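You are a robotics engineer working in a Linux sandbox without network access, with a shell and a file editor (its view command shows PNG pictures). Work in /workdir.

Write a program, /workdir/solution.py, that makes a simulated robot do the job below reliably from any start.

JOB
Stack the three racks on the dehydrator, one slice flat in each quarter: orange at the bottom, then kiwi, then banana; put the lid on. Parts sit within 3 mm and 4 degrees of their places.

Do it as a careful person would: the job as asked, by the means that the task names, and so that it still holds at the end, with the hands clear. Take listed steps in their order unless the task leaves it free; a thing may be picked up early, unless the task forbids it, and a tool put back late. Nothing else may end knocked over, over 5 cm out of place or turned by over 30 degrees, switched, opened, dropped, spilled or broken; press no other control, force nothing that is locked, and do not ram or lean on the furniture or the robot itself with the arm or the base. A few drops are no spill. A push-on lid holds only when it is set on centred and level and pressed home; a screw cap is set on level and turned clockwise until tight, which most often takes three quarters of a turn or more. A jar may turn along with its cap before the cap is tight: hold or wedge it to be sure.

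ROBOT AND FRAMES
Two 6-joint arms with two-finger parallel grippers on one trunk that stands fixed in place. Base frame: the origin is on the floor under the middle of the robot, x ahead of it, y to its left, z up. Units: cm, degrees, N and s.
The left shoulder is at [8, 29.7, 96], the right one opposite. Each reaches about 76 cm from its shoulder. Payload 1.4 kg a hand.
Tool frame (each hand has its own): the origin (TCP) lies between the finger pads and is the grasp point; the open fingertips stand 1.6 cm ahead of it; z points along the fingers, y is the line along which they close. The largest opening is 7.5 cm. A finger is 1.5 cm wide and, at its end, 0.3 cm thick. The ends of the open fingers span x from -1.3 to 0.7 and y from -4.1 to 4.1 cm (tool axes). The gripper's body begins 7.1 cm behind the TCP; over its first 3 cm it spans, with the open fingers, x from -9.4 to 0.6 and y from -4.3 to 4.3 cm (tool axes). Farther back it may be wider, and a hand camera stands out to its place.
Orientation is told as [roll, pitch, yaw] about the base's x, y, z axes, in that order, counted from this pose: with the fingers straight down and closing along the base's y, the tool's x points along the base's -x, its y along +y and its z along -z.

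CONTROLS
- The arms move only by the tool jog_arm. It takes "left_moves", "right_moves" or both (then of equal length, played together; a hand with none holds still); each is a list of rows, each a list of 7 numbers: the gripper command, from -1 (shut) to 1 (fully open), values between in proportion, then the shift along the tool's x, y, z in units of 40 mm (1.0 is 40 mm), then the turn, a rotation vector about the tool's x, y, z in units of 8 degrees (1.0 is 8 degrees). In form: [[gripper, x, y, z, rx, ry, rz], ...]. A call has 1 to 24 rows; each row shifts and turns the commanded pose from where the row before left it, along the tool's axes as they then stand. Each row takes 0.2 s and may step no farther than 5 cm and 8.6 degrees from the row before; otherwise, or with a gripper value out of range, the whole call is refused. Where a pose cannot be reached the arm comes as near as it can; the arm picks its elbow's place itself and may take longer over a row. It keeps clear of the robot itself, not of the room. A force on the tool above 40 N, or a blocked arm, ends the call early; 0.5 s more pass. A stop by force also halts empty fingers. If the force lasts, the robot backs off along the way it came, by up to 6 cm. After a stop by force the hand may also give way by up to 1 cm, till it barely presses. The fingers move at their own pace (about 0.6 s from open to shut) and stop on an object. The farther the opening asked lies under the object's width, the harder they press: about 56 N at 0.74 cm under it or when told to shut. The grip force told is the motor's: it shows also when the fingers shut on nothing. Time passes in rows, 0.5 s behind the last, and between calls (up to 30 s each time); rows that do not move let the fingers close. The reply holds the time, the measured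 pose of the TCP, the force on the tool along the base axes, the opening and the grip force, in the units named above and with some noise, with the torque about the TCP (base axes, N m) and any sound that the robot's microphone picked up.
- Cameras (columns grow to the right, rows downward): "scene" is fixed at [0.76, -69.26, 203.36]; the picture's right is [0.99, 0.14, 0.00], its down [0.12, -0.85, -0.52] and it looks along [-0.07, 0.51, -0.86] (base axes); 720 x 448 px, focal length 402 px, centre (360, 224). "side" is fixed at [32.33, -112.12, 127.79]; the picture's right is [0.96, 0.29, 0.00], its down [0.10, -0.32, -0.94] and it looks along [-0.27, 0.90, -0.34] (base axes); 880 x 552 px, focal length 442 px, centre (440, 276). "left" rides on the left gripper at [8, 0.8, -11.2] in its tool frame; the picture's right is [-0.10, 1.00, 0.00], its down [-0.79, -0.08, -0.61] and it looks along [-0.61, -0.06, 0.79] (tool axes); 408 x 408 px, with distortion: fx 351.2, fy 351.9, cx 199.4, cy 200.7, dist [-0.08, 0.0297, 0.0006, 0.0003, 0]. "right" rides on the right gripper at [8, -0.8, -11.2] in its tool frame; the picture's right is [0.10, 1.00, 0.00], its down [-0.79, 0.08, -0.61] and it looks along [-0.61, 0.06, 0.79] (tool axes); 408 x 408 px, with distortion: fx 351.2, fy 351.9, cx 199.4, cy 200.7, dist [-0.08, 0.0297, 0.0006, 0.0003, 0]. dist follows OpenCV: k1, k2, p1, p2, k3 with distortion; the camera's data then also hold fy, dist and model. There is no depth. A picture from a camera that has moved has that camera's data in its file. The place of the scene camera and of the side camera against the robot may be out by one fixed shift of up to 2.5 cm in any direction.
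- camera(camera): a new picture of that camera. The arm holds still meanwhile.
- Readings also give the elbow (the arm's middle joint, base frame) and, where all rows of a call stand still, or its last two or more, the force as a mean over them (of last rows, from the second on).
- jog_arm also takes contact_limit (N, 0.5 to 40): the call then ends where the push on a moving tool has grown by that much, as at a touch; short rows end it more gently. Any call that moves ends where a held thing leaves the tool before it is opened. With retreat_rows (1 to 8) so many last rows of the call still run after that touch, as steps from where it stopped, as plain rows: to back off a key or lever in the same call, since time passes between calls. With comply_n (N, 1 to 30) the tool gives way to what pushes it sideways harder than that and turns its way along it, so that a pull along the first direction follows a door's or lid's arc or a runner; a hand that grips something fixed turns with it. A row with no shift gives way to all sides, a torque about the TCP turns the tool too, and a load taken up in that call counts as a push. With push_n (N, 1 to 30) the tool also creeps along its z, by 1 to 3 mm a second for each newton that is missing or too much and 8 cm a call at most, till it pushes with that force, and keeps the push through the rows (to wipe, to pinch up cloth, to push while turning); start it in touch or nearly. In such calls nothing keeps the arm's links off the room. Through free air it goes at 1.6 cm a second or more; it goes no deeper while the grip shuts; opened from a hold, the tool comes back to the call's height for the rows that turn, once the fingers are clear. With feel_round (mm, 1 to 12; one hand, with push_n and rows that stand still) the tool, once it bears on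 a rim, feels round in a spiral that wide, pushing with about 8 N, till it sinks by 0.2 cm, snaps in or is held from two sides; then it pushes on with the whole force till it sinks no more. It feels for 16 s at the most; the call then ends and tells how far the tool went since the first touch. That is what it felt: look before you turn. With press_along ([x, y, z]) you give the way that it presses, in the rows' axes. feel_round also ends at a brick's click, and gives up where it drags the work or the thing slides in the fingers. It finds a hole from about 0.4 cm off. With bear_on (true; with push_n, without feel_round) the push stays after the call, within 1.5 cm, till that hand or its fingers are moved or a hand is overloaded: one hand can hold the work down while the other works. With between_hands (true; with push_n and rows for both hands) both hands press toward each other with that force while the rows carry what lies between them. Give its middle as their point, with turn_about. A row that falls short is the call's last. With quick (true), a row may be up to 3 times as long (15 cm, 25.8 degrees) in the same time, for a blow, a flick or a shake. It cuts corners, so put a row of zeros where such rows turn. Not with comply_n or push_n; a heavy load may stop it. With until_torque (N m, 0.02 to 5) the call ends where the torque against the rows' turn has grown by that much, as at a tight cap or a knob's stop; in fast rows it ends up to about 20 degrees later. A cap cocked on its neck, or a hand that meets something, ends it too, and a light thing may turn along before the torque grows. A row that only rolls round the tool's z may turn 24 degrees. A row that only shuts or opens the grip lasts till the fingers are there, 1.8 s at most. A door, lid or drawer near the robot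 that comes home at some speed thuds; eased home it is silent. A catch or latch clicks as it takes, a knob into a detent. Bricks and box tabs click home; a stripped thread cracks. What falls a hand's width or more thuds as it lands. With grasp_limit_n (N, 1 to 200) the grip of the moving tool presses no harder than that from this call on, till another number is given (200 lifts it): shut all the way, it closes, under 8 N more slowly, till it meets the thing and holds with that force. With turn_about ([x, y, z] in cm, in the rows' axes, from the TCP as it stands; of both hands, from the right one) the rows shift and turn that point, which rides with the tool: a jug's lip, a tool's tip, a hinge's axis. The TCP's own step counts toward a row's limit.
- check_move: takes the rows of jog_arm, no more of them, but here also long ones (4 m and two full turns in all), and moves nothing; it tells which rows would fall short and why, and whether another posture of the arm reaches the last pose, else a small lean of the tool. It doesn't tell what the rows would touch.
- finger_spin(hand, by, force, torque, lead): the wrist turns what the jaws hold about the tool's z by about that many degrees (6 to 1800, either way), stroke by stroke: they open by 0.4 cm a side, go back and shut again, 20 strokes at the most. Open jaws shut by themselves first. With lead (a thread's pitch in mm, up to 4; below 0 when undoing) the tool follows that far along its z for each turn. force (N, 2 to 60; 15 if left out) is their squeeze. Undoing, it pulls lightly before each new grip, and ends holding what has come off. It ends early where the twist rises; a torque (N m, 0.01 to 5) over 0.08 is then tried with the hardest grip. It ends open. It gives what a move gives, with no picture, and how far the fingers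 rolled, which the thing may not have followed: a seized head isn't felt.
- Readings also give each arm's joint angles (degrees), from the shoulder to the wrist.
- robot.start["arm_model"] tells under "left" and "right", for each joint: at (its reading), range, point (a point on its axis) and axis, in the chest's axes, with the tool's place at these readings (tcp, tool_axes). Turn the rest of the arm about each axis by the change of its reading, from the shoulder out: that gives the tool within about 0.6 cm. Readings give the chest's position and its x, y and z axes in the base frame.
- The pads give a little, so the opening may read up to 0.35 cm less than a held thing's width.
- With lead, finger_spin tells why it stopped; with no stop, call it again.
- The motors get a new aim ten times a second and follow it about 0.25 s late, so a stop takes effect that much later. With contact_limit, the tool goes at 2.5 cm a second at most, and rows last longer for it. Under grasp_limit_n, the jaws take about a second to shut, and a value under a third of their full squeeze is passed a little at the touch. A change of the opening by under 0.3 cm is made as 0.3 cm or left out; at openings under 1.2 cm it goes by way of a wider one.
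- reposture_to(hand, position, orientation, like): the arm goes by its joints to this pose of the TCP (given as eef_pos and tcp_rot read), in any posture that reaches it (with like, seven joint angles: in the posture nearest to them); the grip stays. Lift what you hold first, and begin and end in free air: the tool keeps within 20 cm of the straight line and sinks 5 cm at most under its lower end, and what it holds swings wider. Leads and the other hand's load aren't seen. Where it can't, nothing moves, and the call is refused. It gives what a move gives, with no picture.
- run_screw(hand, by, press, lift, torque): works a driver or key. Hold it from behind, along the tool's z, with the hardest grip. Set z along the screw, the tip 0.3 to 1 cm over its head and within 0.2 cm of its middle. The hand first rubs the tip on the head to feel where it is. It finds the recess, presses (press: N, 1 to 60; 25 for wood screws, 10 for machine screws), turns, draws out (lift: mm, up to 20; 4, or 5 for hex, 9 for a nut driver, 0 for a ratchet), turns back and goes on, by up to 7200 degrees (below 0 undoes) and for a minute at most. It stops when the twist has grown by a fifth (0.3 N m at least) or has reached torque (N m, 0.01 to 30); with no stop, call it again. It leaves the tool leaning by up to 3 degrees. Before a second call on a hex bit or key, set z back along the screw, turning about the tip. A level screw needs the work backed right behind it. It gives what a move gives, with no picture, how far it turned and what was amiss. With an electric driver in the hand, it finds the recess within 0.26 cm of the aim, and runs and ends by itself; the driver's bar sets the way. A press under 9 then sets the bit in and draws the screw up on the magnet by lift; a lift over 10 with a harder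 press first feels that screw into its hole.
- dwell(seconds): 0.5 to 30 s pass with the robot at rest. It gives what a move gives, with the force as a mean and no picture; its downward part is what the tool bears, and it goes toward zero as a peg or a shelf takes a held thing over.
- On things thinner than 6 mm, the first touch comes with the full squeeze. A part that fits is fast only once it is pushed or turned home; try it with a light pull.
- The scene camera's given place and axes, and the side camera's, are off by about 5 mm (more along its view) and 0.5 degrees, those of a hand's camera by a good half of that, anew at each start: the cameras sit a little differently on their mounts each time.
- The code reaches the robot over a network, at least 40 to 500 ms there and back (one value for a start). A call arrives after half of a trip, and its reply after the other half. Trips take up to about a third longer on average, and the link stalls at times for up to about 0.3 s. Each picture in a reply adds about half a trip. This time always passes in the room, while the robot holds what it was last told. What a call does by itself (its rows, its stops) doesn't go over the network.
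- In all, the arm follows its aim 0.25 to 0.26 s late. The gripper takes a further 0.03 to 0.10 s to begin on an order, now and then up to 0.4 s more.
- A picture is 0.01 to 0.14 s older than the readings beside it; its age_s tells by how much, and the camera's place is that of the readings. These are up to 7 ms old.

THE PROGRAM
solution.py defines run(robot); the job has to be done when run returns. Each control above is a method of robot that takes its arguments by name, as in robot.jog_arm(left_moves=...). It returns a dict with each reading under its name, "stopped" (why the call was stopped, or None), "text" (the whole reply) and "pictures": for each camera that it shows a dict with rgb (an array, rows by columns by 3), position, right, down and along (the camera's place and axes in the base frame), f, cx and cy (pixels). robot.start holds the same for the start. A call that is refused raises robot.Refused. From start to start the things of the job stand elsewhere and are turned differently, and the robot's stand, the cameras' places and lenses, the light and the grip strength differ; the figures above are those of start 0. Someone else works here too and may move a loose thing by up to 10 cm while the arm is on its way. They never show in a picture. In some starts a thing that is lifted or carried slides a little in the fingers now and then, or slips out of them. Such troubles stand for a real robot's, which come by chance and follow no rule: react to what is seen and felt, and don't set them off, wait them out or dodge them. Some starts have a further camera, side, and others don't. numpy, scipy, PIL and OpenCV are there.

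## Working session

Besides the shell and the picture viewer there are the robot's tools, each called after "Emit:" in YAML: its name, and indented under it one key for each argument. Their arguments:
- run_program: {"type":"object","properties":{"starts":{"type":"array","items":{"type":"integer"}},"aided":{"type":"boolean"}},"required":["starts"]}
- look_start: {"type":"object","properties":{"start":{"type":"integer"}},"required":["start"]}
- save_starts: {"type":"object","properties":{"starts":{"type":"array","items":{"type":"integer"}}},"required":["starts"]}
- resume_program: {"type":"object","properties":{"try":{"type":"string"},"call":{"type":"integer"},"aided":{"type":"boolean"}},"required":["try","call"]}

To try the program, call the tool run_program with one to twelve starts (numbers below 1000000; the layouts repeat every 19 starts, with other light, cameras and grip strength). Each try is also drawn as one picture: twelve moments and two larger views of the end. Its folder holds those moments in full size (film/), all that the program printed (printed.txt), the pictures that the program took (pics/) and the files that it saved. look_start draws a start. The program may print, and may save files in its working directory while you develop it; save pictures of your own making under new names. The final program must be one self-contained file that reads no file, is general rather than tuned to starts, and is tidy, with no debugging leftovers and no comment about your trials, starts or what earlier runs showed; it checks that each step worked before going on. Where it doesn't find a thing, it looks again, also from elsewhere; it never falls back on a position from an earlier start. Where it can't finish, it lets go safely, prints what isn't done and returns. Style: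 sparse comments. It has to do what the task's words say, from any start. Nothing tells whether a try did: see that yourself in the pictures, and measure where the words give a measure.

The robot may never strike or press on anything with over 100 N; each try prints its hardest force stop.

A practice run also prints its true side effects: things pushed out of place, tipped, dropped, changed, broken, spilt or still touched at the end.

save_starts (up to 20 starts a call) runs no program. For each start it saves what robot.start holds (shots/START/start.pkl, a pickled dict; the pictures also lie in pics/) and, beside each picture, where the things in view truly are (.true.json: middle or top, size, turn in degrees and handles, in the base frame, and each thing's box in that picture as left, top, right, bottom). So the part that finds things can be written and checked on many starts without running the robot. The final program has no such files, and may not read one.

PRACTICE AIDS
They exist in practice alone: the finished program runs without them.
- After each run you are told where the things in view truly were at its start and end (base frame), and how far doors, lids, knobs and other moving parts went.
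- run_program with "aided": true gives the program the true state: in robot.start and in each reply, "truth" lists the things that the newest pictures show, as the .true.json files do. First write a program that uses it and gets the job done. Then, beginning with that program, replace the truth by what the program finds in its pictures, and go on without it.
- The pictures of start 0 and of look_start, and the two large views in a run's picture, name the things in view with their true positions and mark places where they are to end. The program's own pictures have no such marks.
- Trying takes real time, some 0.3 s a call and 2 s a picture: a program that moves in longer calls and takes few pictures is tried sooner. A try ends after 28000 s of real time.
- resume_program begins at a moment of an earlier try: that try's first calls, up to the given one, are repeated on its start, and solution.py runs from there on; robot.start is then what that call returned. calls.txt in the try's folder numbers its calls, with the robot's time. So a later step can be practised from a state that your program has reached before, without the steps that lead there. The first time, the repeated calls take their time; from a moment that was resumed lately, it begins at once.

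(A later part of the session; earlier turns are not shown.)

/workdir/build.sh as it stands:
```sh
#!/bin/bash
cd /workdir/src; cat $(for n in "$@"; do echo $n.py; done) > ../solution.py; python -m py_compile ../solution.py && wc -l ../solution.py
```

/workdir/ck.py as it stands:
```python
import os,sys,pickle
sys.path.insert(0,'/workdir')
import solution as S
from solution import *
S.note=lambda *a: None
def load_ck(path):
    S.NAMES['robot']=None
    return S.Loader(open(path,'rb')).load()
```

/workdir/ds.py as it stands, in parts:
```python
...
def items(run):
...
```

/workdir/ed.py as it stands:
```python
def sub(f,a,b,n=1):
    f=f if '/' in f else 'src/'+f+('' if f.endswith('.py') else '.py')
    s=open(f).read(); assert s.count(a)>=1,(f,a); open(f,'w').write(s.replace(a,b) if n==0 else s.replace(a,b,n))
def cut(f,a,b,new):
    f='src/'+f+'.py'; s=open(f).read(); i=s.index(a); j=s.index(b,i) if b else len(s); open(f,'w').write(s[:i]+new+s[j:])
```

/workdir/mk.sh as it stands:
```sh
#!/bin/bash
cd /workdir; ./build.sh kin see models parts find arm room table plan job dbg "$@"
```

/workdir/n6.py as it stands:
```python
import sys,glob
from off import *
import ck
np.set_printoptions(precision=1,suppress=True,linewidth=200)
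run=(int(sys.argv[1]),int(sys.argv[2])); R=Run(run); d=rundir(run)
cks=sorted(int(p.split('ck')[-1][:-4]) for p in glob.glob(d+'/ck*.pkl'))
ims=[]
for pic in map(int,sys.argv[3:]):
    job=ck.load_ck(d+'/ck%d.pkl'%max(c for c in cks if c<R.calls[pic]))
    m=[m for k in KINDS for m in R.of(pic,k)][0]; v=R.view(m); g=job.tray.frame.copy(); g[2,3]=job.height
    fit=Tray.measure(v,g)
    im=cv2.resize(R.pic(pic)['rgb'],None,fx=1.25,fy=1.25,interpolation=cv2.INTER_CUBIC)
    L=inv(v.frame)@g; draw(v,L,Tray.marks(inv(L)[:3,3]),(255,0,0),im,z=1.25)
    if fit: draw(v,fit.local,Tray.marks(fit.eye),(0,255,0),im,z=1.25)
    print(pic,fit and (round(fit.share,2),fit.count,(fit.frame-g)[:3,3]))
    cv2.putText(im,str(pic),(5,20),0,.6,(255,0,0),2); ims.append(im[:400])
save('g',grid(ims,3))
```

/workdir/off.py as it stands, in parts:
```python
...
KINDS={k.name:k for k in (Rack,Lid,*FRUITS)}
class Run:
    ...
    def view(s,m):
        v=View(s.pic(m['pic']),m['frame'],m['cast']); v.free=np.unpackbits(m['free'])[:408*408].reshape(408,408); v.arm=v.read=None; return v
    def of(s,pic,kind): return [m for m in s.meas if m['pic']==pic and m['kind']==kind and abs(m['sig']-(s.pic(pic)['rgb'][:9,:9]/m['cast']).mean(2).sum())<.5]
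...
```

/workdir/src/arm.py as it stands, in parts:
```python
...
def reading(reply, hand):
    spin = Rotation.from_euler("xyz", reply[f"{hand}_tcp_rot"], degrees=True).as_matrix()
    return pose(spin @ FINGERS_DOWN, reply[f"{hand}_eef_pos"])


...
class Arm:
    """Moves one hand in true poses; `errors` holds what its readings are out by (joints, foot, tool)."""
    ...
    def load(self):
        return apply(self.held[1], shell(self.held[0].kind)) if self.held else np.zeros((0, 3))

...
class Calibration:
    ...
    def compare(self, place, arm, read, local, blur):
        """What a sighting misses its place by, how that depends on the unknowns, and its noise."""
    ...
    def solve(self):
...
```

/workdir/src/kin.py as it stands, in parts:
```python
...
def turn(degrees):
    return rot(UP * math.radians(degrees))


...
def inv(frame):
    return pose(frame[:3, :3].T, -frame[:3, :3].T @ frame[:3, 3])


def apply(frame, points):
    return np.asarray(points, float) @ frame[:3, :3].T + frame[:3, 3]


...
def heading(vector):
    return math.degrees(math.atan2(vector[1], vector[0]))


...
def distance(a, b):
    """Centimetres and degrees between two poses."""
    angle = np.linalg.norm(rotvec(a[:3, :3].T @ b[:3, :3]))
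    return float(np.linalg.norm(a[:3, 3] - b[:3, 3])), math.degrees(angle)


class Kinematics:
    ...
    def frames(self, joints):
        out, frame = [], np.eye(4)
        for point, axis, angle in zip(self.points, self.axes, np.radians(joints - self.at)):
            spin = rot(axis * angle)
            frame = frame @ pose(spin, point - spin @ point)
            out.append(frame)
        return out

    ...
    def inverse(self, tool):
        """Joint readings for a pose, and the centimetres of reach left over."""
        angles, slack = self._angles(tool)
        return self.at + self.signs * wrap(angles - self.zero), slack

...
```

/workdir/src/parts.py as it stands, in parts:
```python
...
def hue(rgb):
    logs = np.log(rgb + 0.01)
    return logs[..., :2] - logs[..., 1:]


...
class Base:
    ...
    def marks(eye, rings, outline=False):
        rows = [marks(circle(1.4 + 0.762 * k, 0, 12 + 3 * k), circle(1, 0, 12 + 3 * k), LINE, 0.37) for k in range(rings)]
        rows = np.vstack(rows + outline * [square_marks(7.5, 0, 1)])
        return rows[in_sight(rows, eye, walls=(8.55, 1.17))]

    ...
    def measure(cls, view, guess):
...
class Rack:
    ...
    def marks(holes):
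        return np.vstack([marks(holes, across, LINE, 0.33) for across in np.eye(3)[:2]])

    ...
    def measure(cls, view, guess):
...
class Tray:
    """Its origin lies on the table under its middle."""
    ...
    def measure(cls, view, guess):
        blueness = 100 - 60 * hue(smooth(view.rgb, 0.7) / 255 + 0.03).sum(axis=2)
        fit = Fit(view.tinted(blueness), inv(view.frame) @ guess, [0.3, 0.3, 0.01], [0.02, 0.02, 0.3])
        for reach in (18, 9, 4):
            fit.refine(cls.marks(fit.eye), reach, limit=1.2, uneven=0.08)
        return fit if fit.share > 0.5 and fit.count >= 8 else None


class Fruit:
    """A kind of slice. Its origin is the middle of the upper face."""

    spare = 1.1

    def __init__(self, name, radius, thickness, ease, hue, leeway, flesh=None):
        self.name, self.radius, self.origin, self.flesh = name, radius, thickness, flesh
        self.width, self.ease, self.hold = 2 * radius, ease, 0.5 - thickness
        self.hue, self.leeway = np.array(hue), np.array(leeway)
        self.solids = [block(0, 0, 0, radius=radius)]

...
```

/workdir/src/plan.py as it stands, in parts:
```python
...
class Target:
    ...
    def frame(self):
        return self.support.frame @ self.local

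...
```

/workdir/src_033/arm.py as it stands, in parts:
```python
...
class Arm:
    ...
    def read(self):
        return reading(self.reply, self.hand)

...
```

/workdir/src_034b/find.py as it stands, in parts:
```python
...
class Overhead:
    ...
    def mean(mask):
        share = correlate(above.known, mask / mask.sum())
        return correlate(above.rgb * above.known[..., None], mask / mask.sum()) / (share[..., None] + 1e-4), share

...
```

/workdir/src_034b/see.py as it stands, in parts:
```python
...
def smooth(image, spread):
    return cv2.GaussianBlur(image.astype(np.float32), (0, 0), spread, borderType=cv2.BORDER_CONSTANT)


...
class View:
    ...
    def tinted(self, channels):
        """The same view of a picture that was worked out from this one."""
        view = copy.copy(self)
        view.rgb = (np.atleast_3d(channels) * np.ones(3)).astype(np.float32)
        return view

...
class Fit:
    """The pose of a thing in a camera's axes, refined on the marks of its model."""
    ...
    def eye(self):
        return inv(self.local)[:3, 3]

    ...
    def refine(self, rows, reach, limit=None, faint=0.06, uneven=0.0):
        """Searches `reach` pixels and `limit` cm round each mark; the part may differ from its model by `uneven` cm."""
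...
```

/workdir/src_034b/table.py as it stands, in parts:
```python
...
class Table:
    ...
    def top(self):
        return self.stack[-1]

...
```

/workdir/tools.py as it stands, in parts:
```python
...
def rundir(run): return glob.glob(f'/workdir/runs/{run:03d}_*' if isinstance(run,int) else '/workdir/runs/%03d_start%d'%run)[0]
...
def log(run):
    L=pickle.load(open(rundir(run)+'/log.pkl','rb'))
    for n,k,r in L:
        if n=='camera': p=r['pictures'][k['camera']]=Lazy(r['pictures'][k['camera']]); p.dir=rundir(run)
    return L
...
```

View /workdir/v/g.png

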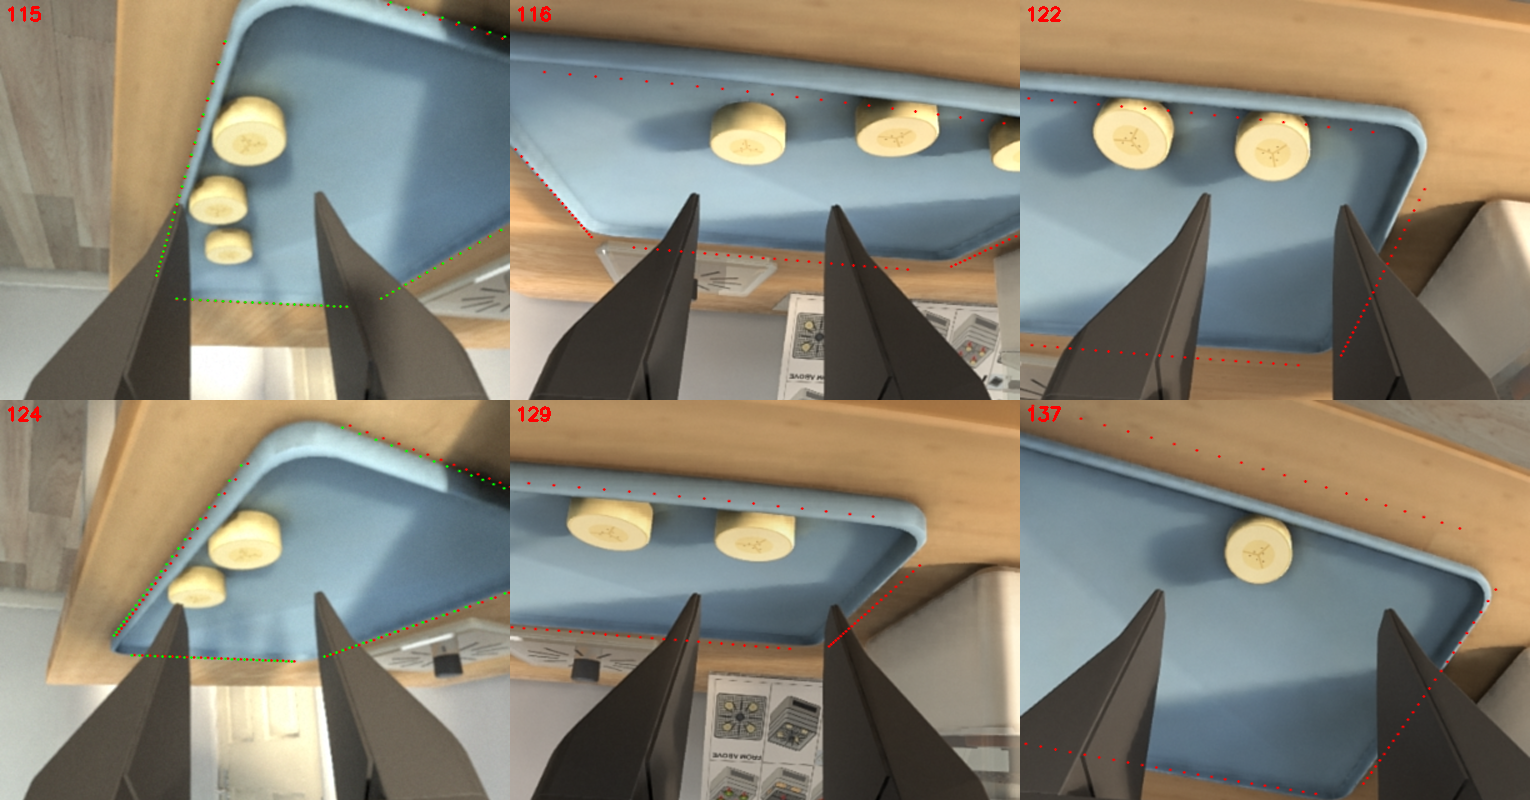

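```bash
cd /workdir && python3 - <<'E'
from ed import *
cut('parts','''        blueness = 100 - 60''','''

class Fruit:''','''        view = view.tinted(100 - 60 * hue(smooth(view.rgb, 0.7) / 255 + 0.03).sum(axis=2))

        def fitted(slack, limit, reaches):
            fit = Fit(view, inv(view.frame) @ guess, [slack, slack, 0.01], [0.02, 0.02, slack])
            for reach in reaches:
                fit.refine(cls.marks(fit.eye), reach, limit=limit, uneven=0.08)
            return fit

        fit = fitted(0.3, 1.2, (18, 9, 4))
        if fit.share < 0.8:
            wide = fitted(1.5, 3.0, (70, 40, 18, 9, 4))
            fit = wide if wide.share > fit.share + 0.1 and wide.count >= 16 else fit
        cls.last = fit
        return fit if fit.share > 0.5 and fit.count >= 8 else None
''')
E
cat > n7.py <<'E'
import sys,glob,collections
from off import *
import ck
np.set_printoptions(precision=1,suppress=True,linewidth=200)
for s in sys.argv[2:]:
    run=(int(sys.argv[1]),int(s)); R=Run(run); d=rundir(run)
    cks=sorted(int(p.split('ck')[-1][:-4]) for p in glob.glob(d+'/ck*.pkl')); out=[]
    for l in open(d+'/notes.txt'):
        w=l.split()
        if w[3]=='seen' and w[4] in ('orange','kiwi','banana'):
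            pic=int(w[2][1:-1]); job=ck.load_ck(d+'/ck%d.pkl'%max(c for c in cks if c<R.calls[pic]))
            ms=[m for k in KINDS for m in R.of(pic,k)]
            if not ms or ms[0]['kind']=='rack': continue
            v=R.view(ms[0]); g=job.tray.frame.copy(); g[2,3]=job.height
            ok=Tray.measure(v,g); f=Tray.last
            out.append('%d%s:%d/%d/%.1f%s'%(pic,R.log[R.calls[pic]][1]['camera'][0],f.share*100,f.count,distance(f.frame,g)[0],'' if ok else '!!'))
    print(s,*out)
E
python3 n7.py 37 69 88 107 126 22 98 86 90 74 57
```

```text
69 33r:100/24/1.3 37r:100/26/1.8 41r:100/26/1.5 50r:100/27/1.4 55l:0/0/0.0!! 65r:100/34/1.7 70r:100/38/2.7 75r:100/29/2.2 80r:80/24/0.6 84l:90/59/0.4 110r:55/21/1.9 115l:80/38/0.1 116r:58/36/2.3 122r:72/24/1.5 124l:95/66/0.3 129r:100/47/1.6 130r:96/28/1.5 133l:95/79/2.5
88 35r:100/27/0.7 39r:100/27/0.8 44r:100/24/0.7 49r:100/25/1.0 80r:100/33/1.3 85r:100/28/1.3 90r:100/36/0.3 96r:89/25/1.3 100l:88/64/2.2 116r:71/33/0.2 121r:66/32/1.8 126r:57/34/1.3 131r:70/22/0.1 135l:100/72/2.0
107 34r:100/26/1.7 39r:100/26/0.8 43r:100/23/0.6 48r:100/26/0.6 52l:0/0/0.0!! 69r:100/32/0.5 74r:100/31/1.3 79r:100/37/1.3 84r:88/24/0.9 88l:100/64/2.2 122r:67/29/0.8 127l:95/62/2.3 128l:100/68/2.6 132r:67/35/0.8 135l:92/79/1.8 141r:64/37/0.7
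126 32r:100/23/1.3 36r:100/26/1.8 41r:100/25/1.6 43r:100/23/1.6 45r:93/31/1.0 50r:100/25/1.3 54l:0/0/0.0!! 64r:100/32/0.9 68r:100/37/1.5 73r:100/29/1.3 77r:85/24/1.1 80l:98/58/1.6
22 31r:100/28/0.3 36r:100/28/0.5 39l:20/2/0.2!! 43r:100/28/0.3 46l:100/37/0.2 50r:100/21/0.3 53l:100/38/0.5 75l:66/32/0.4 79l:100/34/0.2 84r:100/22/0.4 89r:100/32/0.6 92l:95/45/0.1 111l:79/58/0.1 115l:100/50/0.4 119l:100/47/0.1 124r:90/30/0.4 125r:100/28/0.2 128r:98/54/0.2 129r:100/39/0.3 132l:89/67/0.7
98 31r:100/27/0.4 36r:96/27/0.2 39l:33/7/0.3!! 43r:89/25/0.4 46l:100/34/0.3 51r:100/25/0.5 54l:53/8/0.4 77l:100/41/0.7 81l:100/36/0.2 86r:100/23/0.8 91r:100/26/0.5 94l:73/39/0.1 112l:78/57/0.2 116l:100/51/0.3 120l:100/46/0.1 125r:69/25/0.3 128r:52/45/0.4 129r:71/28/0.9 130r:82/23/0.3 133l:76/60/0.2
86 31r:100/28/0.2 36r:100/29/0.0 40r:100/28/0.3 43l:60/12/0.4 48r:88/23/0.5 51l:77/60/0.3 66l:100/34/0.1 70r:96/51/0.1 75r:100/34/0.2 80l:100/34/0.1 96l:66/49/0.2 100r:75/36/0.1 104l:100/48/0.1 109l:100/63/0.1
90 31l:100/27/0.4 35r:100/25/0.4 40r:100/28/0.3 43l:83/26/0.2 48r:100/24/0.1 51l:100/32/0.6 66l:100/31/0.1 70l:67/29/0.2 74l:100/32/0.1 78r:61/40/0.8 97l:72/31/0.8 102l:68/41/0.2 107l:100/41/0.1 112l:100/31/0.1
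74 31l:100/29/0.1 36l:95/21/0.0 41r:100/28/0.1 44l:100/23/0.1 48r:80/32/0.4 51l:100/34/0.2 65l:100/31/0.3 69l:100/29/0.0 73l:93/29/0.2 77l:100/33/0.2 90l:67/38/0.2 95l:100/40/0.1 100l:61/34/0.2 104l:100/27/0.3 107l:78/45/0.1
57 31l:100/27/0.3 35l:100/28/0.2 39l:100/27/0.4 43r:100/8/0.4 46l:100/26/0.1 62l:100/30/0.3 67l:96/32/0.3 71l:100/30/0.3 76l:100/33/0.1 89l:100/38/0.1 93l:100/30/0.1 97l:66/26/0.1 101l:88/44/0.1
```

```bash
cd /workdir && cat > n8.py <<'E'
from ck import *
import glob
np.set_printoptions(precision=1,suppress=True,linewidth=200)
for r in sys.argv[1:]:
    d='runs/'+r
    cks=sorted(int(p.split('ck')[-1][:-4]) for p in glob.glob(d+'/ck*.pkl'))
    job=load_ck(d+'/ck%d.pkl'%cks[1]); C=job.calibration
    print(r,'table %.1f'%job.height,job.top.centre,'tray',job.tray.centre)
    for a in job.arms: print('  ',a.hand,a.errors/Arm.SPREAD)
    o=[]
    for s in C.sightings:
        m,sl,n=C.compare(*s); o.append('%s%s%.0f'%(s[0].kind.name[0],s[1].hand[0].upper(),m@np.linalg.solve(n,m)))
    print('  ',*o)
    print('  ',[l.strip() for l in open(d+'/notes.txt') if '] tray' in l or 'found lid' in l])
E
python3 n8.py 037_start69 037_start107 037_start126 037_start88 037_start22 037_start86; python3 n6.py 37 107 34 74 88 122 127 135
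```

```text
037_start69 table 73.1 [58.1  2.4 80.4] tray [ 53.  -27.   73.1]
   left [ 0.   0.8 -0.4 -0.5  0.   0.7  0.3  0.1 -0.4  0.2 -0.8 -0.   0.1 -0.2  0.5 -0.   0.2 -0.3]
   right [ 0.1 -0.1  2.2 -2.3 -0.3  0.8 -0.1 -0.2  0.5 -0.6 -0.2  0.1  0.  -1.8 -0.7  0.1  0.1  0.9]
   dL2 dL2 dL1 dL0 dL1 dR5 dR4 dR1 dR33 dL2 rL1 rL0 rL0 lR1
   ['[60 108 p25] found lid 1.00 70 [ 78.58 -35.5   73.9 ] 0.66', '[60 108 p25] tray [ 53.   -26.97  73.1 ] 89.22 [-2.6 -3.   0.   0.   0.   1.2]']
037_start107 table 73.2 [58.1  2.6 80.5] tray [ 52.9 -27.   73.2]
   left [-0.1  0.7 -0.3 -0.5  0.   0.7  0.3  0.1 -0.5  0.2 -0.9  0.   0.1 -0.3  0.3 -0.   0.2 -0.3]
   right [ 0.1 -0.1  2.6 -2.4 -0.3  0.8 -0.2 -0.1  0.6 -0.6 -0.4  0.1  0.  -1.6 -1.   0.   0.2  0.9]
   dL1 dL4 dL1 dL0 dL1 dR4 dR4 dR1 dR33 dL2 rL0 rL1 rL2 lR1
   ['[58 107 p24] found lid 1.00 71 [ 78.64 -35.31  74.09] 0.57', '[58 107 p24] tray [ 52.92 -26.99  73.17] 89.05 [-6.6 -2.7  0.   0.   0.   1.1]']
037_start126 table 73.0 [58.1  2.5 80.4] tray [ 53.  -26.9  73. ]
   left [-0.1  0.7 -0.2 -0.6  0.   0.7  0.3 -0.2 -0.6  0.2 -0.9  0.1  0.1 -0.2  0.4 -0.1  0.4 -0.3]
   right [ 0.   0.1  2.4 -2.4 -0.3  0.7 -0.2  0.1  0.7 -0.6 -0.3  0.   0.3 -1.8 -0.8 -0.   0.1  0.9]
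   dL1 dL2 dL1 dL0 dL1 dR5 dR3 dR1 dR30 dL3 rL1 rL2 rL0 lR1
   ['[58 103 p24] found lid 1.00 72 [ 78.59 -35.34  74.01] 0.57', '[58 103 p24] tray [ 53.02 -26.89  73.03] 89.03 [-4.8 -2.7  0.   0.   0.   1. ]']
037_start88 table 74.4 [66.2  0.4 81.7] tray [ 52.2 -26.   74.4]
   left [-0.3  0.5 -0.5 -0.3  0.   0.6  0.2 -0.3  0.5  0.3 -0.7  0.1  0.4  0.1 -0.5  0.   0.3 -0.3]
   right [-0.3 -0.5 -0.  -0.9 -0.6  0.8 -0.   0.2 -0.3 -1.2 -0.6 -0.1 -0.3  0.3  0.2 -0.   0.2  0.3]
   dL1 dL0 dL1 dL2 dL2 dR4 dR4 dR8 dR6 dL2 rL1 rL1 rL0 lR0
   ['[58 106 p24] found lid 1.00 83 [ 78.55 -34.11  75.59] 0.19', '[58 106 p24] tray [ 52.24 -25.98  74.4 ] 88.95 [-4.6  3.1 -0.   0.   0.  -1. ]']
037_start22 table 73.9 [55.2  9.5 81.2] tray [ 49.1 -19.7  73.9]
   left [ 0.   0.4  0.   0.2 -0.2 -0.5 -0.2  0.1  0.2 -0.1 -0.6 -0.   0.  -0.1  0.1  0.   0.2  0.3]
   right [-0.5  0.7 -0.1  1.  -0.5 -0.5  0.3 -0.1 -0.2 -0.5 -1.1 -0.3 -0.4  0.1 -0.1 -0.2  0.3 -0.3]
   dL0 dL1 dL1 dL0 dL0 dR4 dR1 dR0 dR0 dL5 rL1 rL1 rL0 lR1
   ['[58 104 p24] found lid 1.00 76 [ 73.11 -15.77  75.13] 0.63', '[58 104 p24] tray [ 49.13 -19.7   73.92] 89.79 [-0.5 -0.3 -0.   0.   0.  -0.2]']
037_start86 table 73.7 [55.1  7.8 81. ] tray [ 48.1 -20.4  73.7]
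   left [-0.3  0.5 -0.   0.4 -0.5  0.3  0.1  0.3  0.   0.2 -0.6  0.2  0.1 -0.1  0.2  0.2  0.3 -0.1]
   right [-0.2  0.4 -0.3  0.4 -0.6 -0.9 -0.  -0.3  0.  -0.6  0.1 -0.1 -0.1 -0.2 -0.  -0.1  0.4 -0.4]
   dL2 dL0 dL2 dL1 dL1 dR1 dR0 dR0 dR0 dL3 rL0 rL1 rL0 lR0
   ['[58 104 p24] found lid 1.00 83 [ 71.8  -17.01  75.02] 0.15', '[58 104 p24] tray [ 48.14 -20.38  73.7 ] 87.08 [-3.1 -1.6 -0.   0.   0.   1.1]']
34 (1.0, 26, array([-1.5,  0.8, -0. ]))
74 (1.0, 31, array([-0.5,  1.2, -0. ]))
88 (1.0, 64, array([ 2.2,  0.4, -0. ]))
122 (0.67, 29, array([-0.2,  0.8, -0. ]))
127 (0.95, 62, array([ 2.2, -0.7, -0. ]))
135 (0.93, 79, array([ 1.8,  0.6, -0. ]))
```

View /workdir/v/g.png

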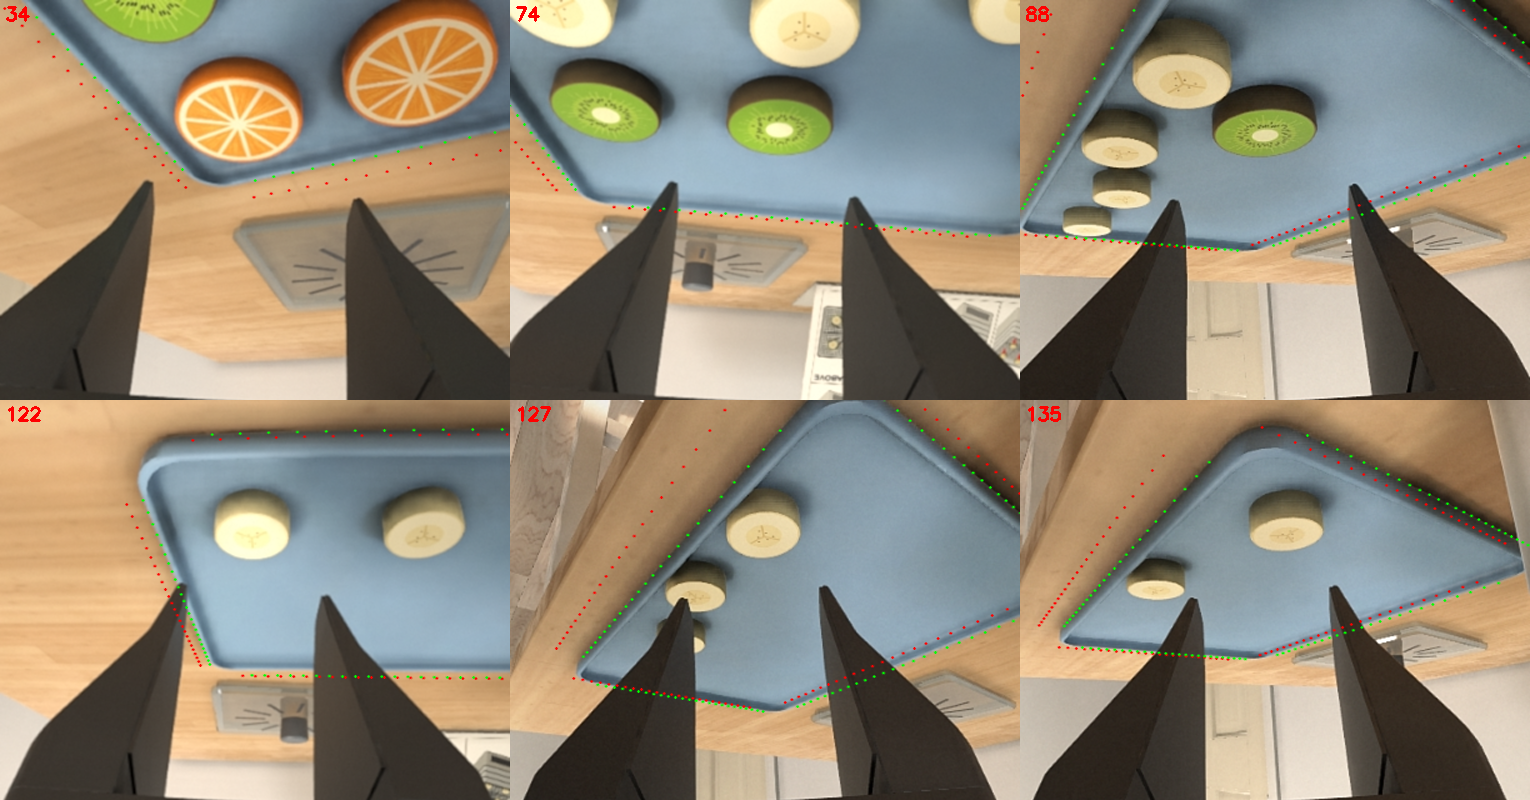

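```bash
cd /workdir && sed -i '/cls.last = fit/d' src/parts.py && cat > n9.py <<'E'
from ck import *
import glob
np.set_printoptions(precision=1,suppress=True,linewidth=200)
def show(C):
    for s in C.sightings:
        if s[1].hand=='right':
            m,sl,n=C.compare(*s); print('  ',s[0].kind.name[0],'%3.0f'%(m@np.linalg.solve(n,m)),s[1].kin.inverse(s[2])[0].round(),m[:3]*10,np.degrees(m[3:]),'sd',np.sqrt(np.diag(s[4]))*[10,10,10,57,57,57], np.linalg.norm(s[3][:3,3]).round())
    print(C.arms[1].errors/Arm.SPREAD, C.table)
d='runs/'+sys.argv[1]
cks=sorted(int(p.split('ck')[-1][:-4]) for p in glob.glob(d+'/ck*.pkl'))
job=load_ck(d+'/ck%d.pkl'%cks[1]); C=job.calibration; show(C)
del C.sightings[8]; C.solve();C.solve(); show(C)
job=load_ck(d+'/ck%d.pkl'%cks[-1]); C=job.calibration; show(C)
E
python3 n9.py 037_start107; python3 sh.py 037 107 5 6 7 8 >/dev/null
```

```text
   d   4 [32. 54. 40. 66. 90. -0.] [-0.1  0.3  0.9] [-0.1  0.  -0.1] sd [0.2 0.2 0.3 0.1 0.2 0.2] 26.0
   d   4 [31. 57. 43. 59. 89. -8.] [0.7 0.7 1. ] [-0.1 -0.1  0.1] sd [0.2 0.2 0.2 0.1 0.1 0.1] 22.0
   d   1 [ 42.  49.  48.  68. 108.  39.] [-0.4 -0.3 -0.5] [-0.   0.  -0.1] sd [0.1 0.4 0.3 0.1 0.2 0.2] 30.0
   d  33 [32. 51. 53. 55. 91. -3.] [ 0.3 -2.1 -1.2] [ 0.1 -0.2  0. ] sd [0.2 0.2 0.2 0.1 0.1 0.1] 25.0
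   l   1 [ 1. 42. 49. 75. 91. -3.] [ 0.  -0.1 -1.1] [-0.2  0.1 -0.1] sd [1.9 0.1 1.6 0.3 0.3 0.2] 47.0
[ 0.1 -0.1  2.6 -2.4 -0.3  0.8 -0.2 -0.1  0.6 -0.6 -0.4  0.1  0.  -1.6 -1.   0.   0.2  0.9] 73.16734218360492
   d   2 [32. 54. 40. 66. 90. -0.] [-0.3  0.2  0.5] [-0.1 -0.  -0.1] sd [0.2 0.2 0.3 0.1 0.2 0.2] 26.0
   d   1 [31. 57. 43. 59. 89. -8.] [ 0.9 -0.1  0.5] [-0.  -0.1  0.1] sd [0.2 0.2 0.2 0.1 0.1 0.1] 22.0
   d   1 [ 42.  49.  48.  68. 108.  39.] [-0.4 -0.5 -0.6] [-0.   0.1 -0.1] sd [0.1 0.4 0.3 0.1 0.2 0.2] 30.0
   l   1 [ 1. 42. 49. 75. 91. -3.] [-0.2 -0.2 -0.7] [-0.2  0.1 -0.1] sd [1.9 0.1 1.6 0.3 0.3 0.2] 47.0
[ 0.3  0.7  0.4 -1.7 -0.3  0.8 -0.2 -0.2  0.4 -0.7 -0.2  0.1  0.1 -1.8 -0.6  0.   0.1  0.9] 73.28957537230704
   d   6 [32. 54. 40. 66. 90. -0.] [-1.7 -0.   0.1] [ 0.   0.  -0.1] sd [0.2 0.2 0.3 0.1 0.2 0.2] 26.0
   d  11 [31. 57. 43. 59. 89. -8.] [-1.6  0.2  0.2] [ 0.1 -0.   0.1] sd [0.2 0.2 0.2 0.1 0.1 0.1] 22.0
   d  26 [ 42.  49.  48.  68. 108.  39.] [-1.  -2.7 -1.6] [ 0.1  0.  -0.1] sd [0.1 0.4 0.3 0.1 0.2 0.2] 30.0
   d  32 [32. 51. 53. 55. 91. -3.] [-2.1 -2.1 -2.4] [ 0.3 -0.1 -0. ] sd [0.2 0.2 0.2 0.1 0.1 0.1] 25.0
   l  15 [ 1. 42. 49. 75. 91. -3.] [ 3.4  1.4 -5.5] [-0.1  0.4  0.1] sd [1.9 0.1 1.6 0.3 0.3 0.2] 47.0
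   r   5 [ 35.  51.  51.  61. 111.  40.] [-0.3 -0.7 -2.3] [-0.1  0.2 -0. ] sd [0.2 0.1 0.2 0.1 0.1 0.1] 21.0
   r   2 [ 36.  52.  49.  62. 111.  41.] [-0.7 -0.3 -1.2] [0.  0.1 0. ] sd [0.3 0.1 0.2 0.1 0.1 0.1] 22.0
   r   4 [ 41.  57.  43.  53. 103.  16.] [ 0.8 -0.7 -0. ] [ 0.1 -0.   0. ] sd [0.2 0.1 0.2 0.1 0.1 0.1] 20.0
   r  10 [ 42.  60.  36.  57. 103.  18.] [-0.2 -0.8  1.5] [ 0.1 -0.1 -0. ] sd [0.3 0.1 0.2 0.1 0.1 0.1] 20.0
   r   9 [ 23.  60.  38.  54.  71. -32.] [0.  2.1 0.9] [ 0.1 -0.   0.2] sd [0.1 0.3 0.2 0.1 0.1 0.1] 21.0
   r  12 [ 24.  63.  31.  57.  72. -31.] [-0.6  1.9  2.9] [ 0.1 -0.2  0.2] sd [0.1 0.5 0.4 0.1 0.2 0.1] 20.0
   r   5 [ 35.  50.  46.  67. 111.  41.] [-0.7 -0.6 -1.5] [-0.  -0.1 -0. ] sd [0.1 0.2 0.2 0.1 0.1 0.1] 22.0
   r   7 [ 36.  53.  40.  70. 111.  41.] [-0.6 -1.3  0.1] [ 0.1 -0.1  0. ] sd [0.1 0.2 0.2 0.1 0.1 0.1] 21.0
   r  26 [ 42.  53.  43.  55. 107.  21.] [-0.3  2.3 -0.9] [ 0.1  0.1 -0. ] sd [0.1 0.2 0.2 0.1 0.1 0.1] 20.0
   r  18 [ 43.  59.  32.  60. 108.  22.] [0.9 0.3 2.2] [ 0.4 -0.  -0.3] sd [0.1 0.3 0.2 0.1 0.1 0.1] 20.0
   r  10 [ 24.  58.  35.  56.  77. -22.] [-2.2 -0.7  1.5] [ 0.1 -0.   0.1] sd [0.3 0.1 0.3 0.1 0.1 0.1] 20.0
   r  12 [ 25.  60.  30.  59.  78. -21.] [0.2 0.2 3. ] [ 0.2 -0.   0.1] sd [0.3 0.1 0.3 0.1 0.1 0.1] 19.0
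   r   8 [ 34.  47.  44.  68. 107.  30.] [-0.2 -0.7 -1.7] [ 0.1  0.1 -0. ] sd [0.1 0.2 0.2 0.1 0.1 0.1] 23.0
   r   2 [ 35.  49.  38.  72. 107.  31.] [-0.6 -0.4 -0.3] [ 0.1  0.1 -0.1] sd [0.1 0.2 0.2 0.1 0.1 0.1] 23.0
   r   1 [ 29.  54.  37.  53. 101.  10.] [0.8 0.2 0.5] [-0.1  0.   0.1] sd [0.2 0.3 0.3 0.2 0.1 0.2] 17.0
   r  22 [ 30.  57.  29.  58. 102.  10.] [1.2 1.8 2.7] [-0.3 -0.1  0.1] sd [0.2 0.2 0.3 0.2 0.2 0.2] 16.0
   l   4 [-6. 68. 41. 34. 90. -3.] [ 0.4 -1.2  1.1] [-0.2 -0.2 -0.2] sd [0.5 0.1 0.3 0.1 0.1 0.2] 25.0
   l   7 [ -8.  59.  69.   3.  69. -19.] [-0.9  0.2 -3. ] [ 0.   0.2 -0. ] sd [0.5 0.3 0.2 0.1 0.1 0.1] 20.0
[-0.4 -0.9  4.1 -2.7 -0.2  0.8  0.3 -0.2  1.9 -0.2 -0.2 -0.2  1.5 -0.8  1.  -0.   0.3  0.6] 73.32379737030647
```

View /workdir/v/g.png

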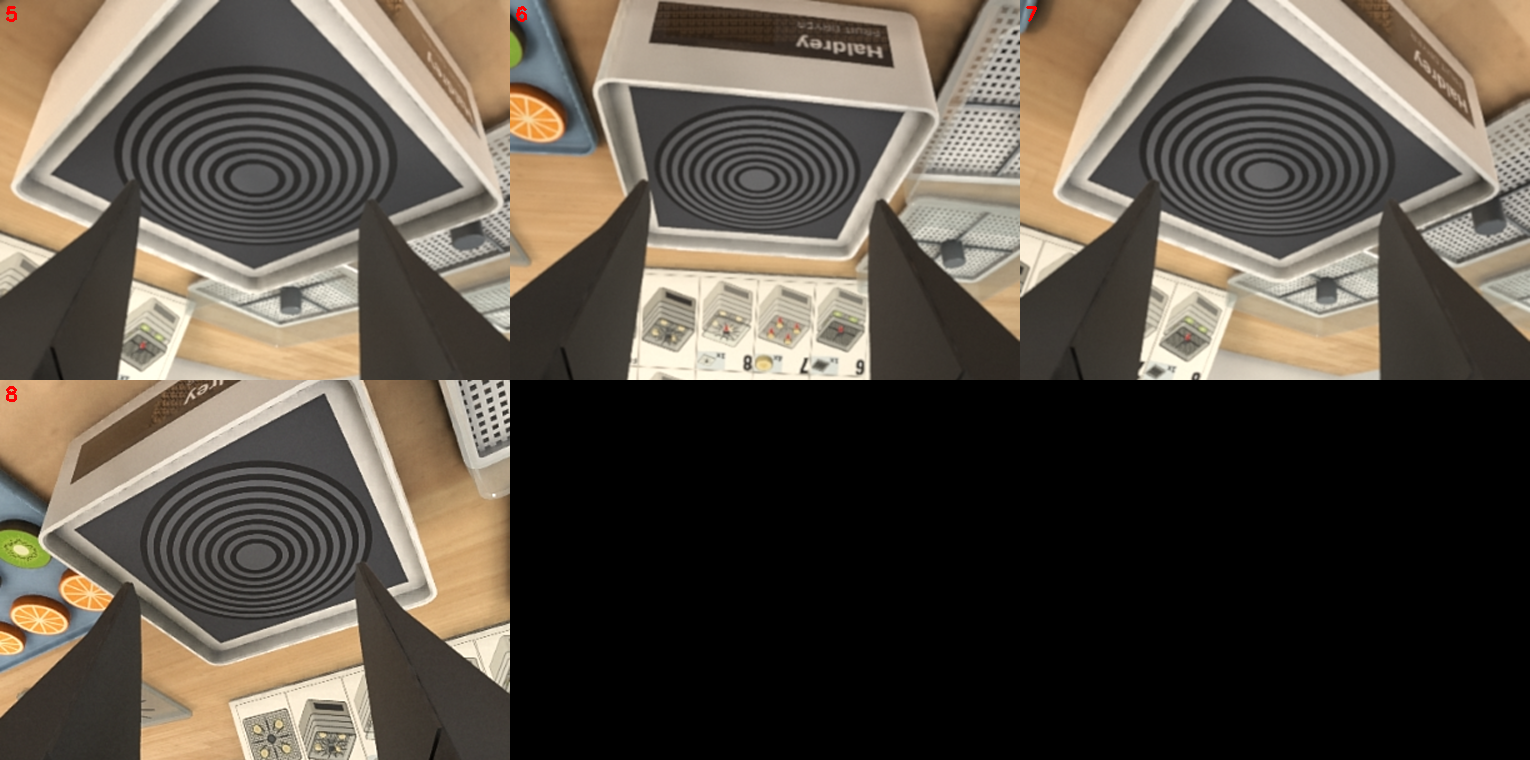

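```bash
cd /workdir && ./mk.sh && cat > n10.py <<'E'
from ck import *
import glob
np.set_printoptions(precision=1,suppress=True,linewidth=220)
def feats(arm,read,name):
    q=arm.kin.inverse(read)[0]; r=np.radians(q); F=arm.kin.frames(q); P=[apply(F[j],arm.kin.points[j]) for j in range(6)]; t=read[:3,3]
    h=lambda a,b: (a-b)@turn(heading(t-arm.kin.foot))[:,0]
    cols=[]
    if 'gain' in name: cols+=[(j,r[j]-np.radians([0,50,50,50,90,0])[j],np.radians(1.0)) for j in range(6)]
    if 'g123' in name: cols+=[(j,r[j]-np.radians([0,50,50,50,90,0])[j],np.radians(1.0)) for j in (1,2,3)]
    if 'sag' in name: cols+=[(1,(h(P[3],P[1])+h(P[2],P[1])*.6+h(t,P[1])*.5)/80-1,np.radians(1.5)),(2,(h(P[3],P[2])+h(t,P[2])*.5)/40-1,np.radians(1.5)),(3,h(t,P[3])/15-.5,np.radians(.5))]
    if 'sin2' in name: cols+=[(j,f(2*r[j]),np.radians(.5)) for j in range(6) for f in (np.sin,np.cos)]
    if 'sin4' in name: cols+=[(j,f(4*r[j]),np.radians(.3)) for j in range(6) for f in (np.sin,np.cos)]
    return cols,P
def system(C,name):
    rows=[];b=[];e0=np.concatenate([a.errors for a in C.arms])
    for s in C.sightings:
        m,sl,n=C.compare(*s); k=C.arms.index(s[1]); cols,P=feats(s[1],s[2],name)
        X=[sl[:,18*k+j]*v*sd for j,v,sd in cols]
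        if 'len' in name:
            R=s[0].frame[:3,:3].T
            X+=[np.r_[R@(P[j+1]-P[j])/np.linalg.norm(P[j+1]-P[j]),0,0,0]*.3 for j in (1,2)]
        X=np.array(X).reshape(-1,6).T; Z=np.zeros_like(X)
        sd=np.concatenate([Arm.SPREAD]*2+[np.full(sl.shape[1]-36,20.)])
        W=np.linalg.cholesky(np.linalg.inv(n)).T
        rows.append(W@np.hstack([sl*sd]+([X,Z] if k==0 else [Z,X]))); b.append(W@(m-sl[:,:36]@e0))
    return np.vstack(rows),np.concatenate(b),X.shape[1]
names=['none','g123','gain','sag','len','sin2','sin4','gain len']
print(names); tot=0
for d in sorted(glob.glob('runs/037_*')+glob.glob('runs/033_*')):
    cks=sorted(int(p.split('ck')[-1][:-4]) for p in glob.glob(d+'/ck*.pkl'))
    C=load_ck(d+'/ck%d.pkl'%([c for c in cks if c<430] if '126' in d else cks)[-1]).calibration; out=[]
    for name in names:
        A,b,n=system(C,name); N=A.T@A+np.eye(A.shape[1]); x=-np.linalg.solve(N,A.T@b); r=A@x+b
        out.append(r@r+x@x+np.linalg.slogdet(N)[1])
        if name==sys.argv[1]: ex=x[-2*n:]
        if name=='none': chi=(r@r)/len(r)
    out=np.array(out)-out[0]; tot=tot+out; print(d[5:],int(d.split('start')[1])%19,'%.1f'%chi,out[1:].round(),ex)
print(tot)
E
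python3 n10.py len
```

```text
2388 ../solution.py
['none', 'g123', 'gain', 'sag', 'len', 'sin2', 'sin4', 'gain len']
033_start38 0 0.4 [-19.  -4. -27.   3.   9.  22.  -0.] [ 0.2 -0.4  0.4  0. ]
033_start39 1 0.5 [ -1.  14. -19.   7.  31.  42.  11.] [-0.1  0.2 -0.1 -0.4]
033_start40 2 0.4 [-14.  -3. -24.   6.  11.  24.   0.] [ 0.1 -0.1 -0.1  0.5]
033_start42 4 0.3 [ 3. 16. -9.  4. 29. 39. 19.] [ 0.3 -0.   0.6  0.2]
033_start43 5 0.3 [-10.   1. -23.   2.  13.  20.   4.] [ 0.4 -0.1  0.   0.1]
033_start44 6 0.3 [  5.  21. -11.   6.  29.  33.  23.] [ 0.2 -0.   0.6 -0.3]
033_start48 10 0.4 [11. 19. -1.  8. 30. 38. 22.] [-0.  -0.1 -0.4  0.1]
033_start49 11 0.3 [ -2.   8. -12.   5.  18.  26.  13.] [ 0.1 -0.2 -0.4 -0. ]
033_start50 12 1.1 [ -94. -107.  -56.  -84. -123. -108. -131.] [ 0.2 -0.3  3.  -1.4]
033_start52 14 0.4 [ 4. 17. -9.  6. 19. 23. 19.] [ 0.3 -0.1 -0.3 -0.3]
033_start55 17 0.3 [ 5. 18. -8.  8. 31. 39. 22.] [ 0.1  0.   0.1 -0.1]
033_start60 3 0.4 [12. 20. -4.  7. 30. 35. 22.] [ 0.1 -0.1 -0.8  0.2]
037_start107 12 0.7 [ -54.  -77.  -58.  -98.  -74.  -69. -109.] [ 0.3 -0.2  5.1 -1.9]
037_start126 12 0.9 [-31. -48. -28. -43. -48. -43. -59.] [ 0.1 -0.1  4.5 -1. ]
037_start22 3 0.3 [12. 23. -3.  4. 31. 39. 26.] [ 0.2 -0.  -0.8 -0.5]
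037_start56 18 0.3 [ 9. 17. -1.  8. 28. 37. 20.] [ 0.  -0.   0.6  0.1]
037_start57 0 0.3 [-21.  -8. -28.   1.   7.  24.  -4.] [ 0.2 -0.4  0.3  0.1]
037_start58 1 0.3 [ 5. 18. -6.  8. 30. 39. 20.] [-0.   0.   0.3 -0.6]
037_start69 12 0.7 [-49. -62. -47. -68. -59. -48. -82.] [ 0.5 -0.1  4.8 -2. ]
037_start74 17 0.3 [ 3. 17. -6.  8. 29. 39. 21.] [ 0.1 -0.1  0.4  0.1]
037_start86 10 0.3 [  4.  14. -10.   7.  26.  37.  18.] [ 0.2 -0.  -0.5 -0.2]
037_start88 12 1.3 [-113. -140.  -72.  -96. -157. -159. -154.] [ 0.1 -0.1  3.  -0.8]
037_start90 14 0.4 [ 5. 20. -4. -1. 23. 29. 19.] [ 0.2  0.1 -1.1 -0.7]
037_start98 3 0.3 [15. 24. -6.  7. 27. 32. 23.] [ 0.   0.1 -0.7 -0.4]
[   0.  -314.1 -183.7 -472.  -283.9   -9.1  190.  -236.7]
```

```bash
cd /workdir && cat > n11.py <<'E'
exec(open('n10.py').read().split("names=[")[0])
for d in ('runs/037_start107','runs/037_start88','runs/033_start50','runs/037_start22'):
    L=pickle.load(open(d+'/log.pkl','rb'))
    cks=sorted(int(p.split('ck')[-1][:-4]) for p in glob.glob(d+'/ck*.pkl'))
    job=load_ck(d+'/ck%d.pkl'%cks[-1]); C=job.calibration; a=job.right
    D=np.array([a.kin.inverse(reading(r,'right'))[0]-np.array(r['right_joint angles'])[[0,1,3,4,5,6]] for n,k,r in L if 'right_moves' in k])
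    p=L[0][2]['pictures']['right']
    print(d,D.mean(0),D.std(0),{k:v for k,v in p.items() if k in('f','fy','cx','cy','dist','model')},[l.strip() for l in open(d+'/notes.txt') if 'mount right' in l][-1])
    Q=np.array([a.kin.inverse(reading(r,'right'))[0] for n,k,r in L if 'right_moves' in k]); H=np.zeros_like(Q); cur=Q[0].copy()
    for i,q in enumerate(Q): cur=np.clip(cur,q-.1,q+.1); H[i]=(cur-q)*10
    A,b,n=system(C,'sag')
    def ev(A):
        N=A.T@A+np.eye(A.shape[1]); x=-np.linalg.solve(N,A.T@b); r=A@x+b; return r@r+x@x+np.linalg.slogdet(N)[1],x,r
    e0,x0,r0=ev(A); cand={}
    for s in C.sightings:
        m,sl,nn=C.compare(*s); W=np.linalg.cholesky(np.linalg.inv(nn)).T*(s[1] is a); q=a.kin.inverse(s[2])[0]; h=H[np.abs(Q-q).sum(1).argmin()]
        P=feats(a,s[2],'')[1]; R=s[0].frame[:3,:3].T
        c={'scale':np.r_[s[3][:3,:3].T@s[3][:3,3]*.02,0,0,0]}
        for j in range(6): c['hys%d'%j]=sl[:,18+j]*h[j]*np.radians(.3); c['gain%d'%j]=sl[:,18+j]*np.radians(q[j]-[0,50,50,50,90,0][j])*.05
        for j in (1,2,3): c['len%d'%j]=np.r_[R@(P[j+1]-P[j])/np.linalg.norm(P[j+1]-P[j]),0,0,0]
        for j in range(18): c['off%d'%j]=sl[:,18+j]*Arm.SPREAD[j]*4
        for k,v in c.items(): cand.setdefault(k,[]).append(W@v)
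    res=sorted((ev(np.column_stack([A,np.concatenate(v)]))[0]-e0,k,ev(np.column_stack([A,np.concatenate(v)]))[1][-1]) for k,v in cand.items())
    print('  chi %.0f prior %.0f'%(r0@r0,x0@x0),x0[18:36],x0[-6:]); print('  ',*['%s:%.0f(%.1f)'%(k,e,x) for e,k,x in res[:7]])
E
python3 n11.py
```

```text
runs/037_start107 [ 0.  -0.1  0.2 -0.1  0.   0. ] [0.  0.1 0.2 0.1 0.  0. ] {'f': 351.2, 'cx': 199.4, 'cy': 200.7, 'fy': 351.9, 'dist': array([-0.1,  0. ,  0. ,  0. ,  0. ]), 'model': 'radial'} [19 38 p7] mount right 0.86 [-0.18 -0.08  0.3 ]
  chi 289 prior 56 [-0.4 -1.9  5.1 -2.8 -0.3  0.9  0.3 -0.2  1.7 -0.4 -0.4 -0.2  1.3 -0.6  0.3  0.1  0.3  0.6] [ 0.3  0.3  0.5  2.4 -0.8 -0.3]
   len1:-69(1.6) scale:-44(-1.2) gain0:-28(0.5) off2:-26(1.4) len3:-22(0.8) gain1:-12(0.9) off3:-5(-0.7)
runs/037_start88 [ 0.  0.  0. -0.  0.  0.] [0.  0.1 0.1 0.1 0.  0. ] {'f': 351.2, 'cx': 199.4, 'cy': 200.7, 'fy': 351.9, 'dist': array([-0.1,  0. ,  0. ,  0. ,  0. ]), 'model': 'radial'} [19 41 p7] mount right 0.89 [-0.2   0.12  0.1 ]
  chi 653 prior 54 [-0.2 -1.7  5.2 -3.  -0.3  0.9  1.   0.3  2.  -0.3 -0.3 -0.1  0.5 -0.4  0.1  0.1  0.3  0.5] [ 0.2 -0.1  0.7  1.7 -0.9 -0. ]
   gain1:-84(1.5) scale:-69(-1.1) len3:-43(0.7) len1:-40(0.8) off2:-24(1.3) gain0:-23(0.4) gain4:-6(-0.2)
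runs/033_start50 [ 0. -0. -0.  0.  0.  0.] [0.  0.1 0.1 0.1 0.  0. ] {'f': 351.2, 'cx': 199.4, 'cy': 200.7, 'fy': 351.9, 'dist': array([-0.1,  0. ,  0. ,  0. ,  0. ]), 'model': 'radial'} [19 38 p7] mount right 0.84 [-0.33 -0.17  0.39]
  chi 507 prior 49 [-0.3 -1.2  4.4 -2.8 -0.3  0.7  0.8  0.2  2.4 -0.4 -0.4 -0.1  1.6 -0.7  1.  -0.1  0.2  0.6] [ 0.4  0.3  0.4  1.7 -0.4 -0. ]
   gain1:-41(1.2) len1:-32(0.9) off2:-16(1.1) len2:-14(-0.3) gain0:-14(0.3) len3:-14(0.4) off8:-8(1.1)
runs/037_start22 [-0.   0.  -0.1  0.  -0.  -0. ] [0.  0.1 0.1 0.1 0.1 0. ] {'f': 351.2, 'cx': 199.4, 'cy': 200.7, 'fy': 351.9, 'dist': array([-0.1,  0. ,  0. ,  0. ,  0. ]), 'model': 'radial'} [20 40 p7] mount right 0.91 [-0.19  0.21 -0.14]
  chi 125 prior 14 [-0.5  1.8 -1.7  1.4 -0.5 -0.4  0.2 -0.3 -0.4 -0.  -1.5 -0.2 -0.4  0.  -0.6  0.1  0.3 -0.2] [0.3 0.1 0.6 0.4 0.2 0.1]
   len1:-2(-0.5) off1:-1(0.5) off2:-0(-0.4) off10:1(-0.4) off3:1(0.3) off11:1(-0.3) off6:1(0.2)
```

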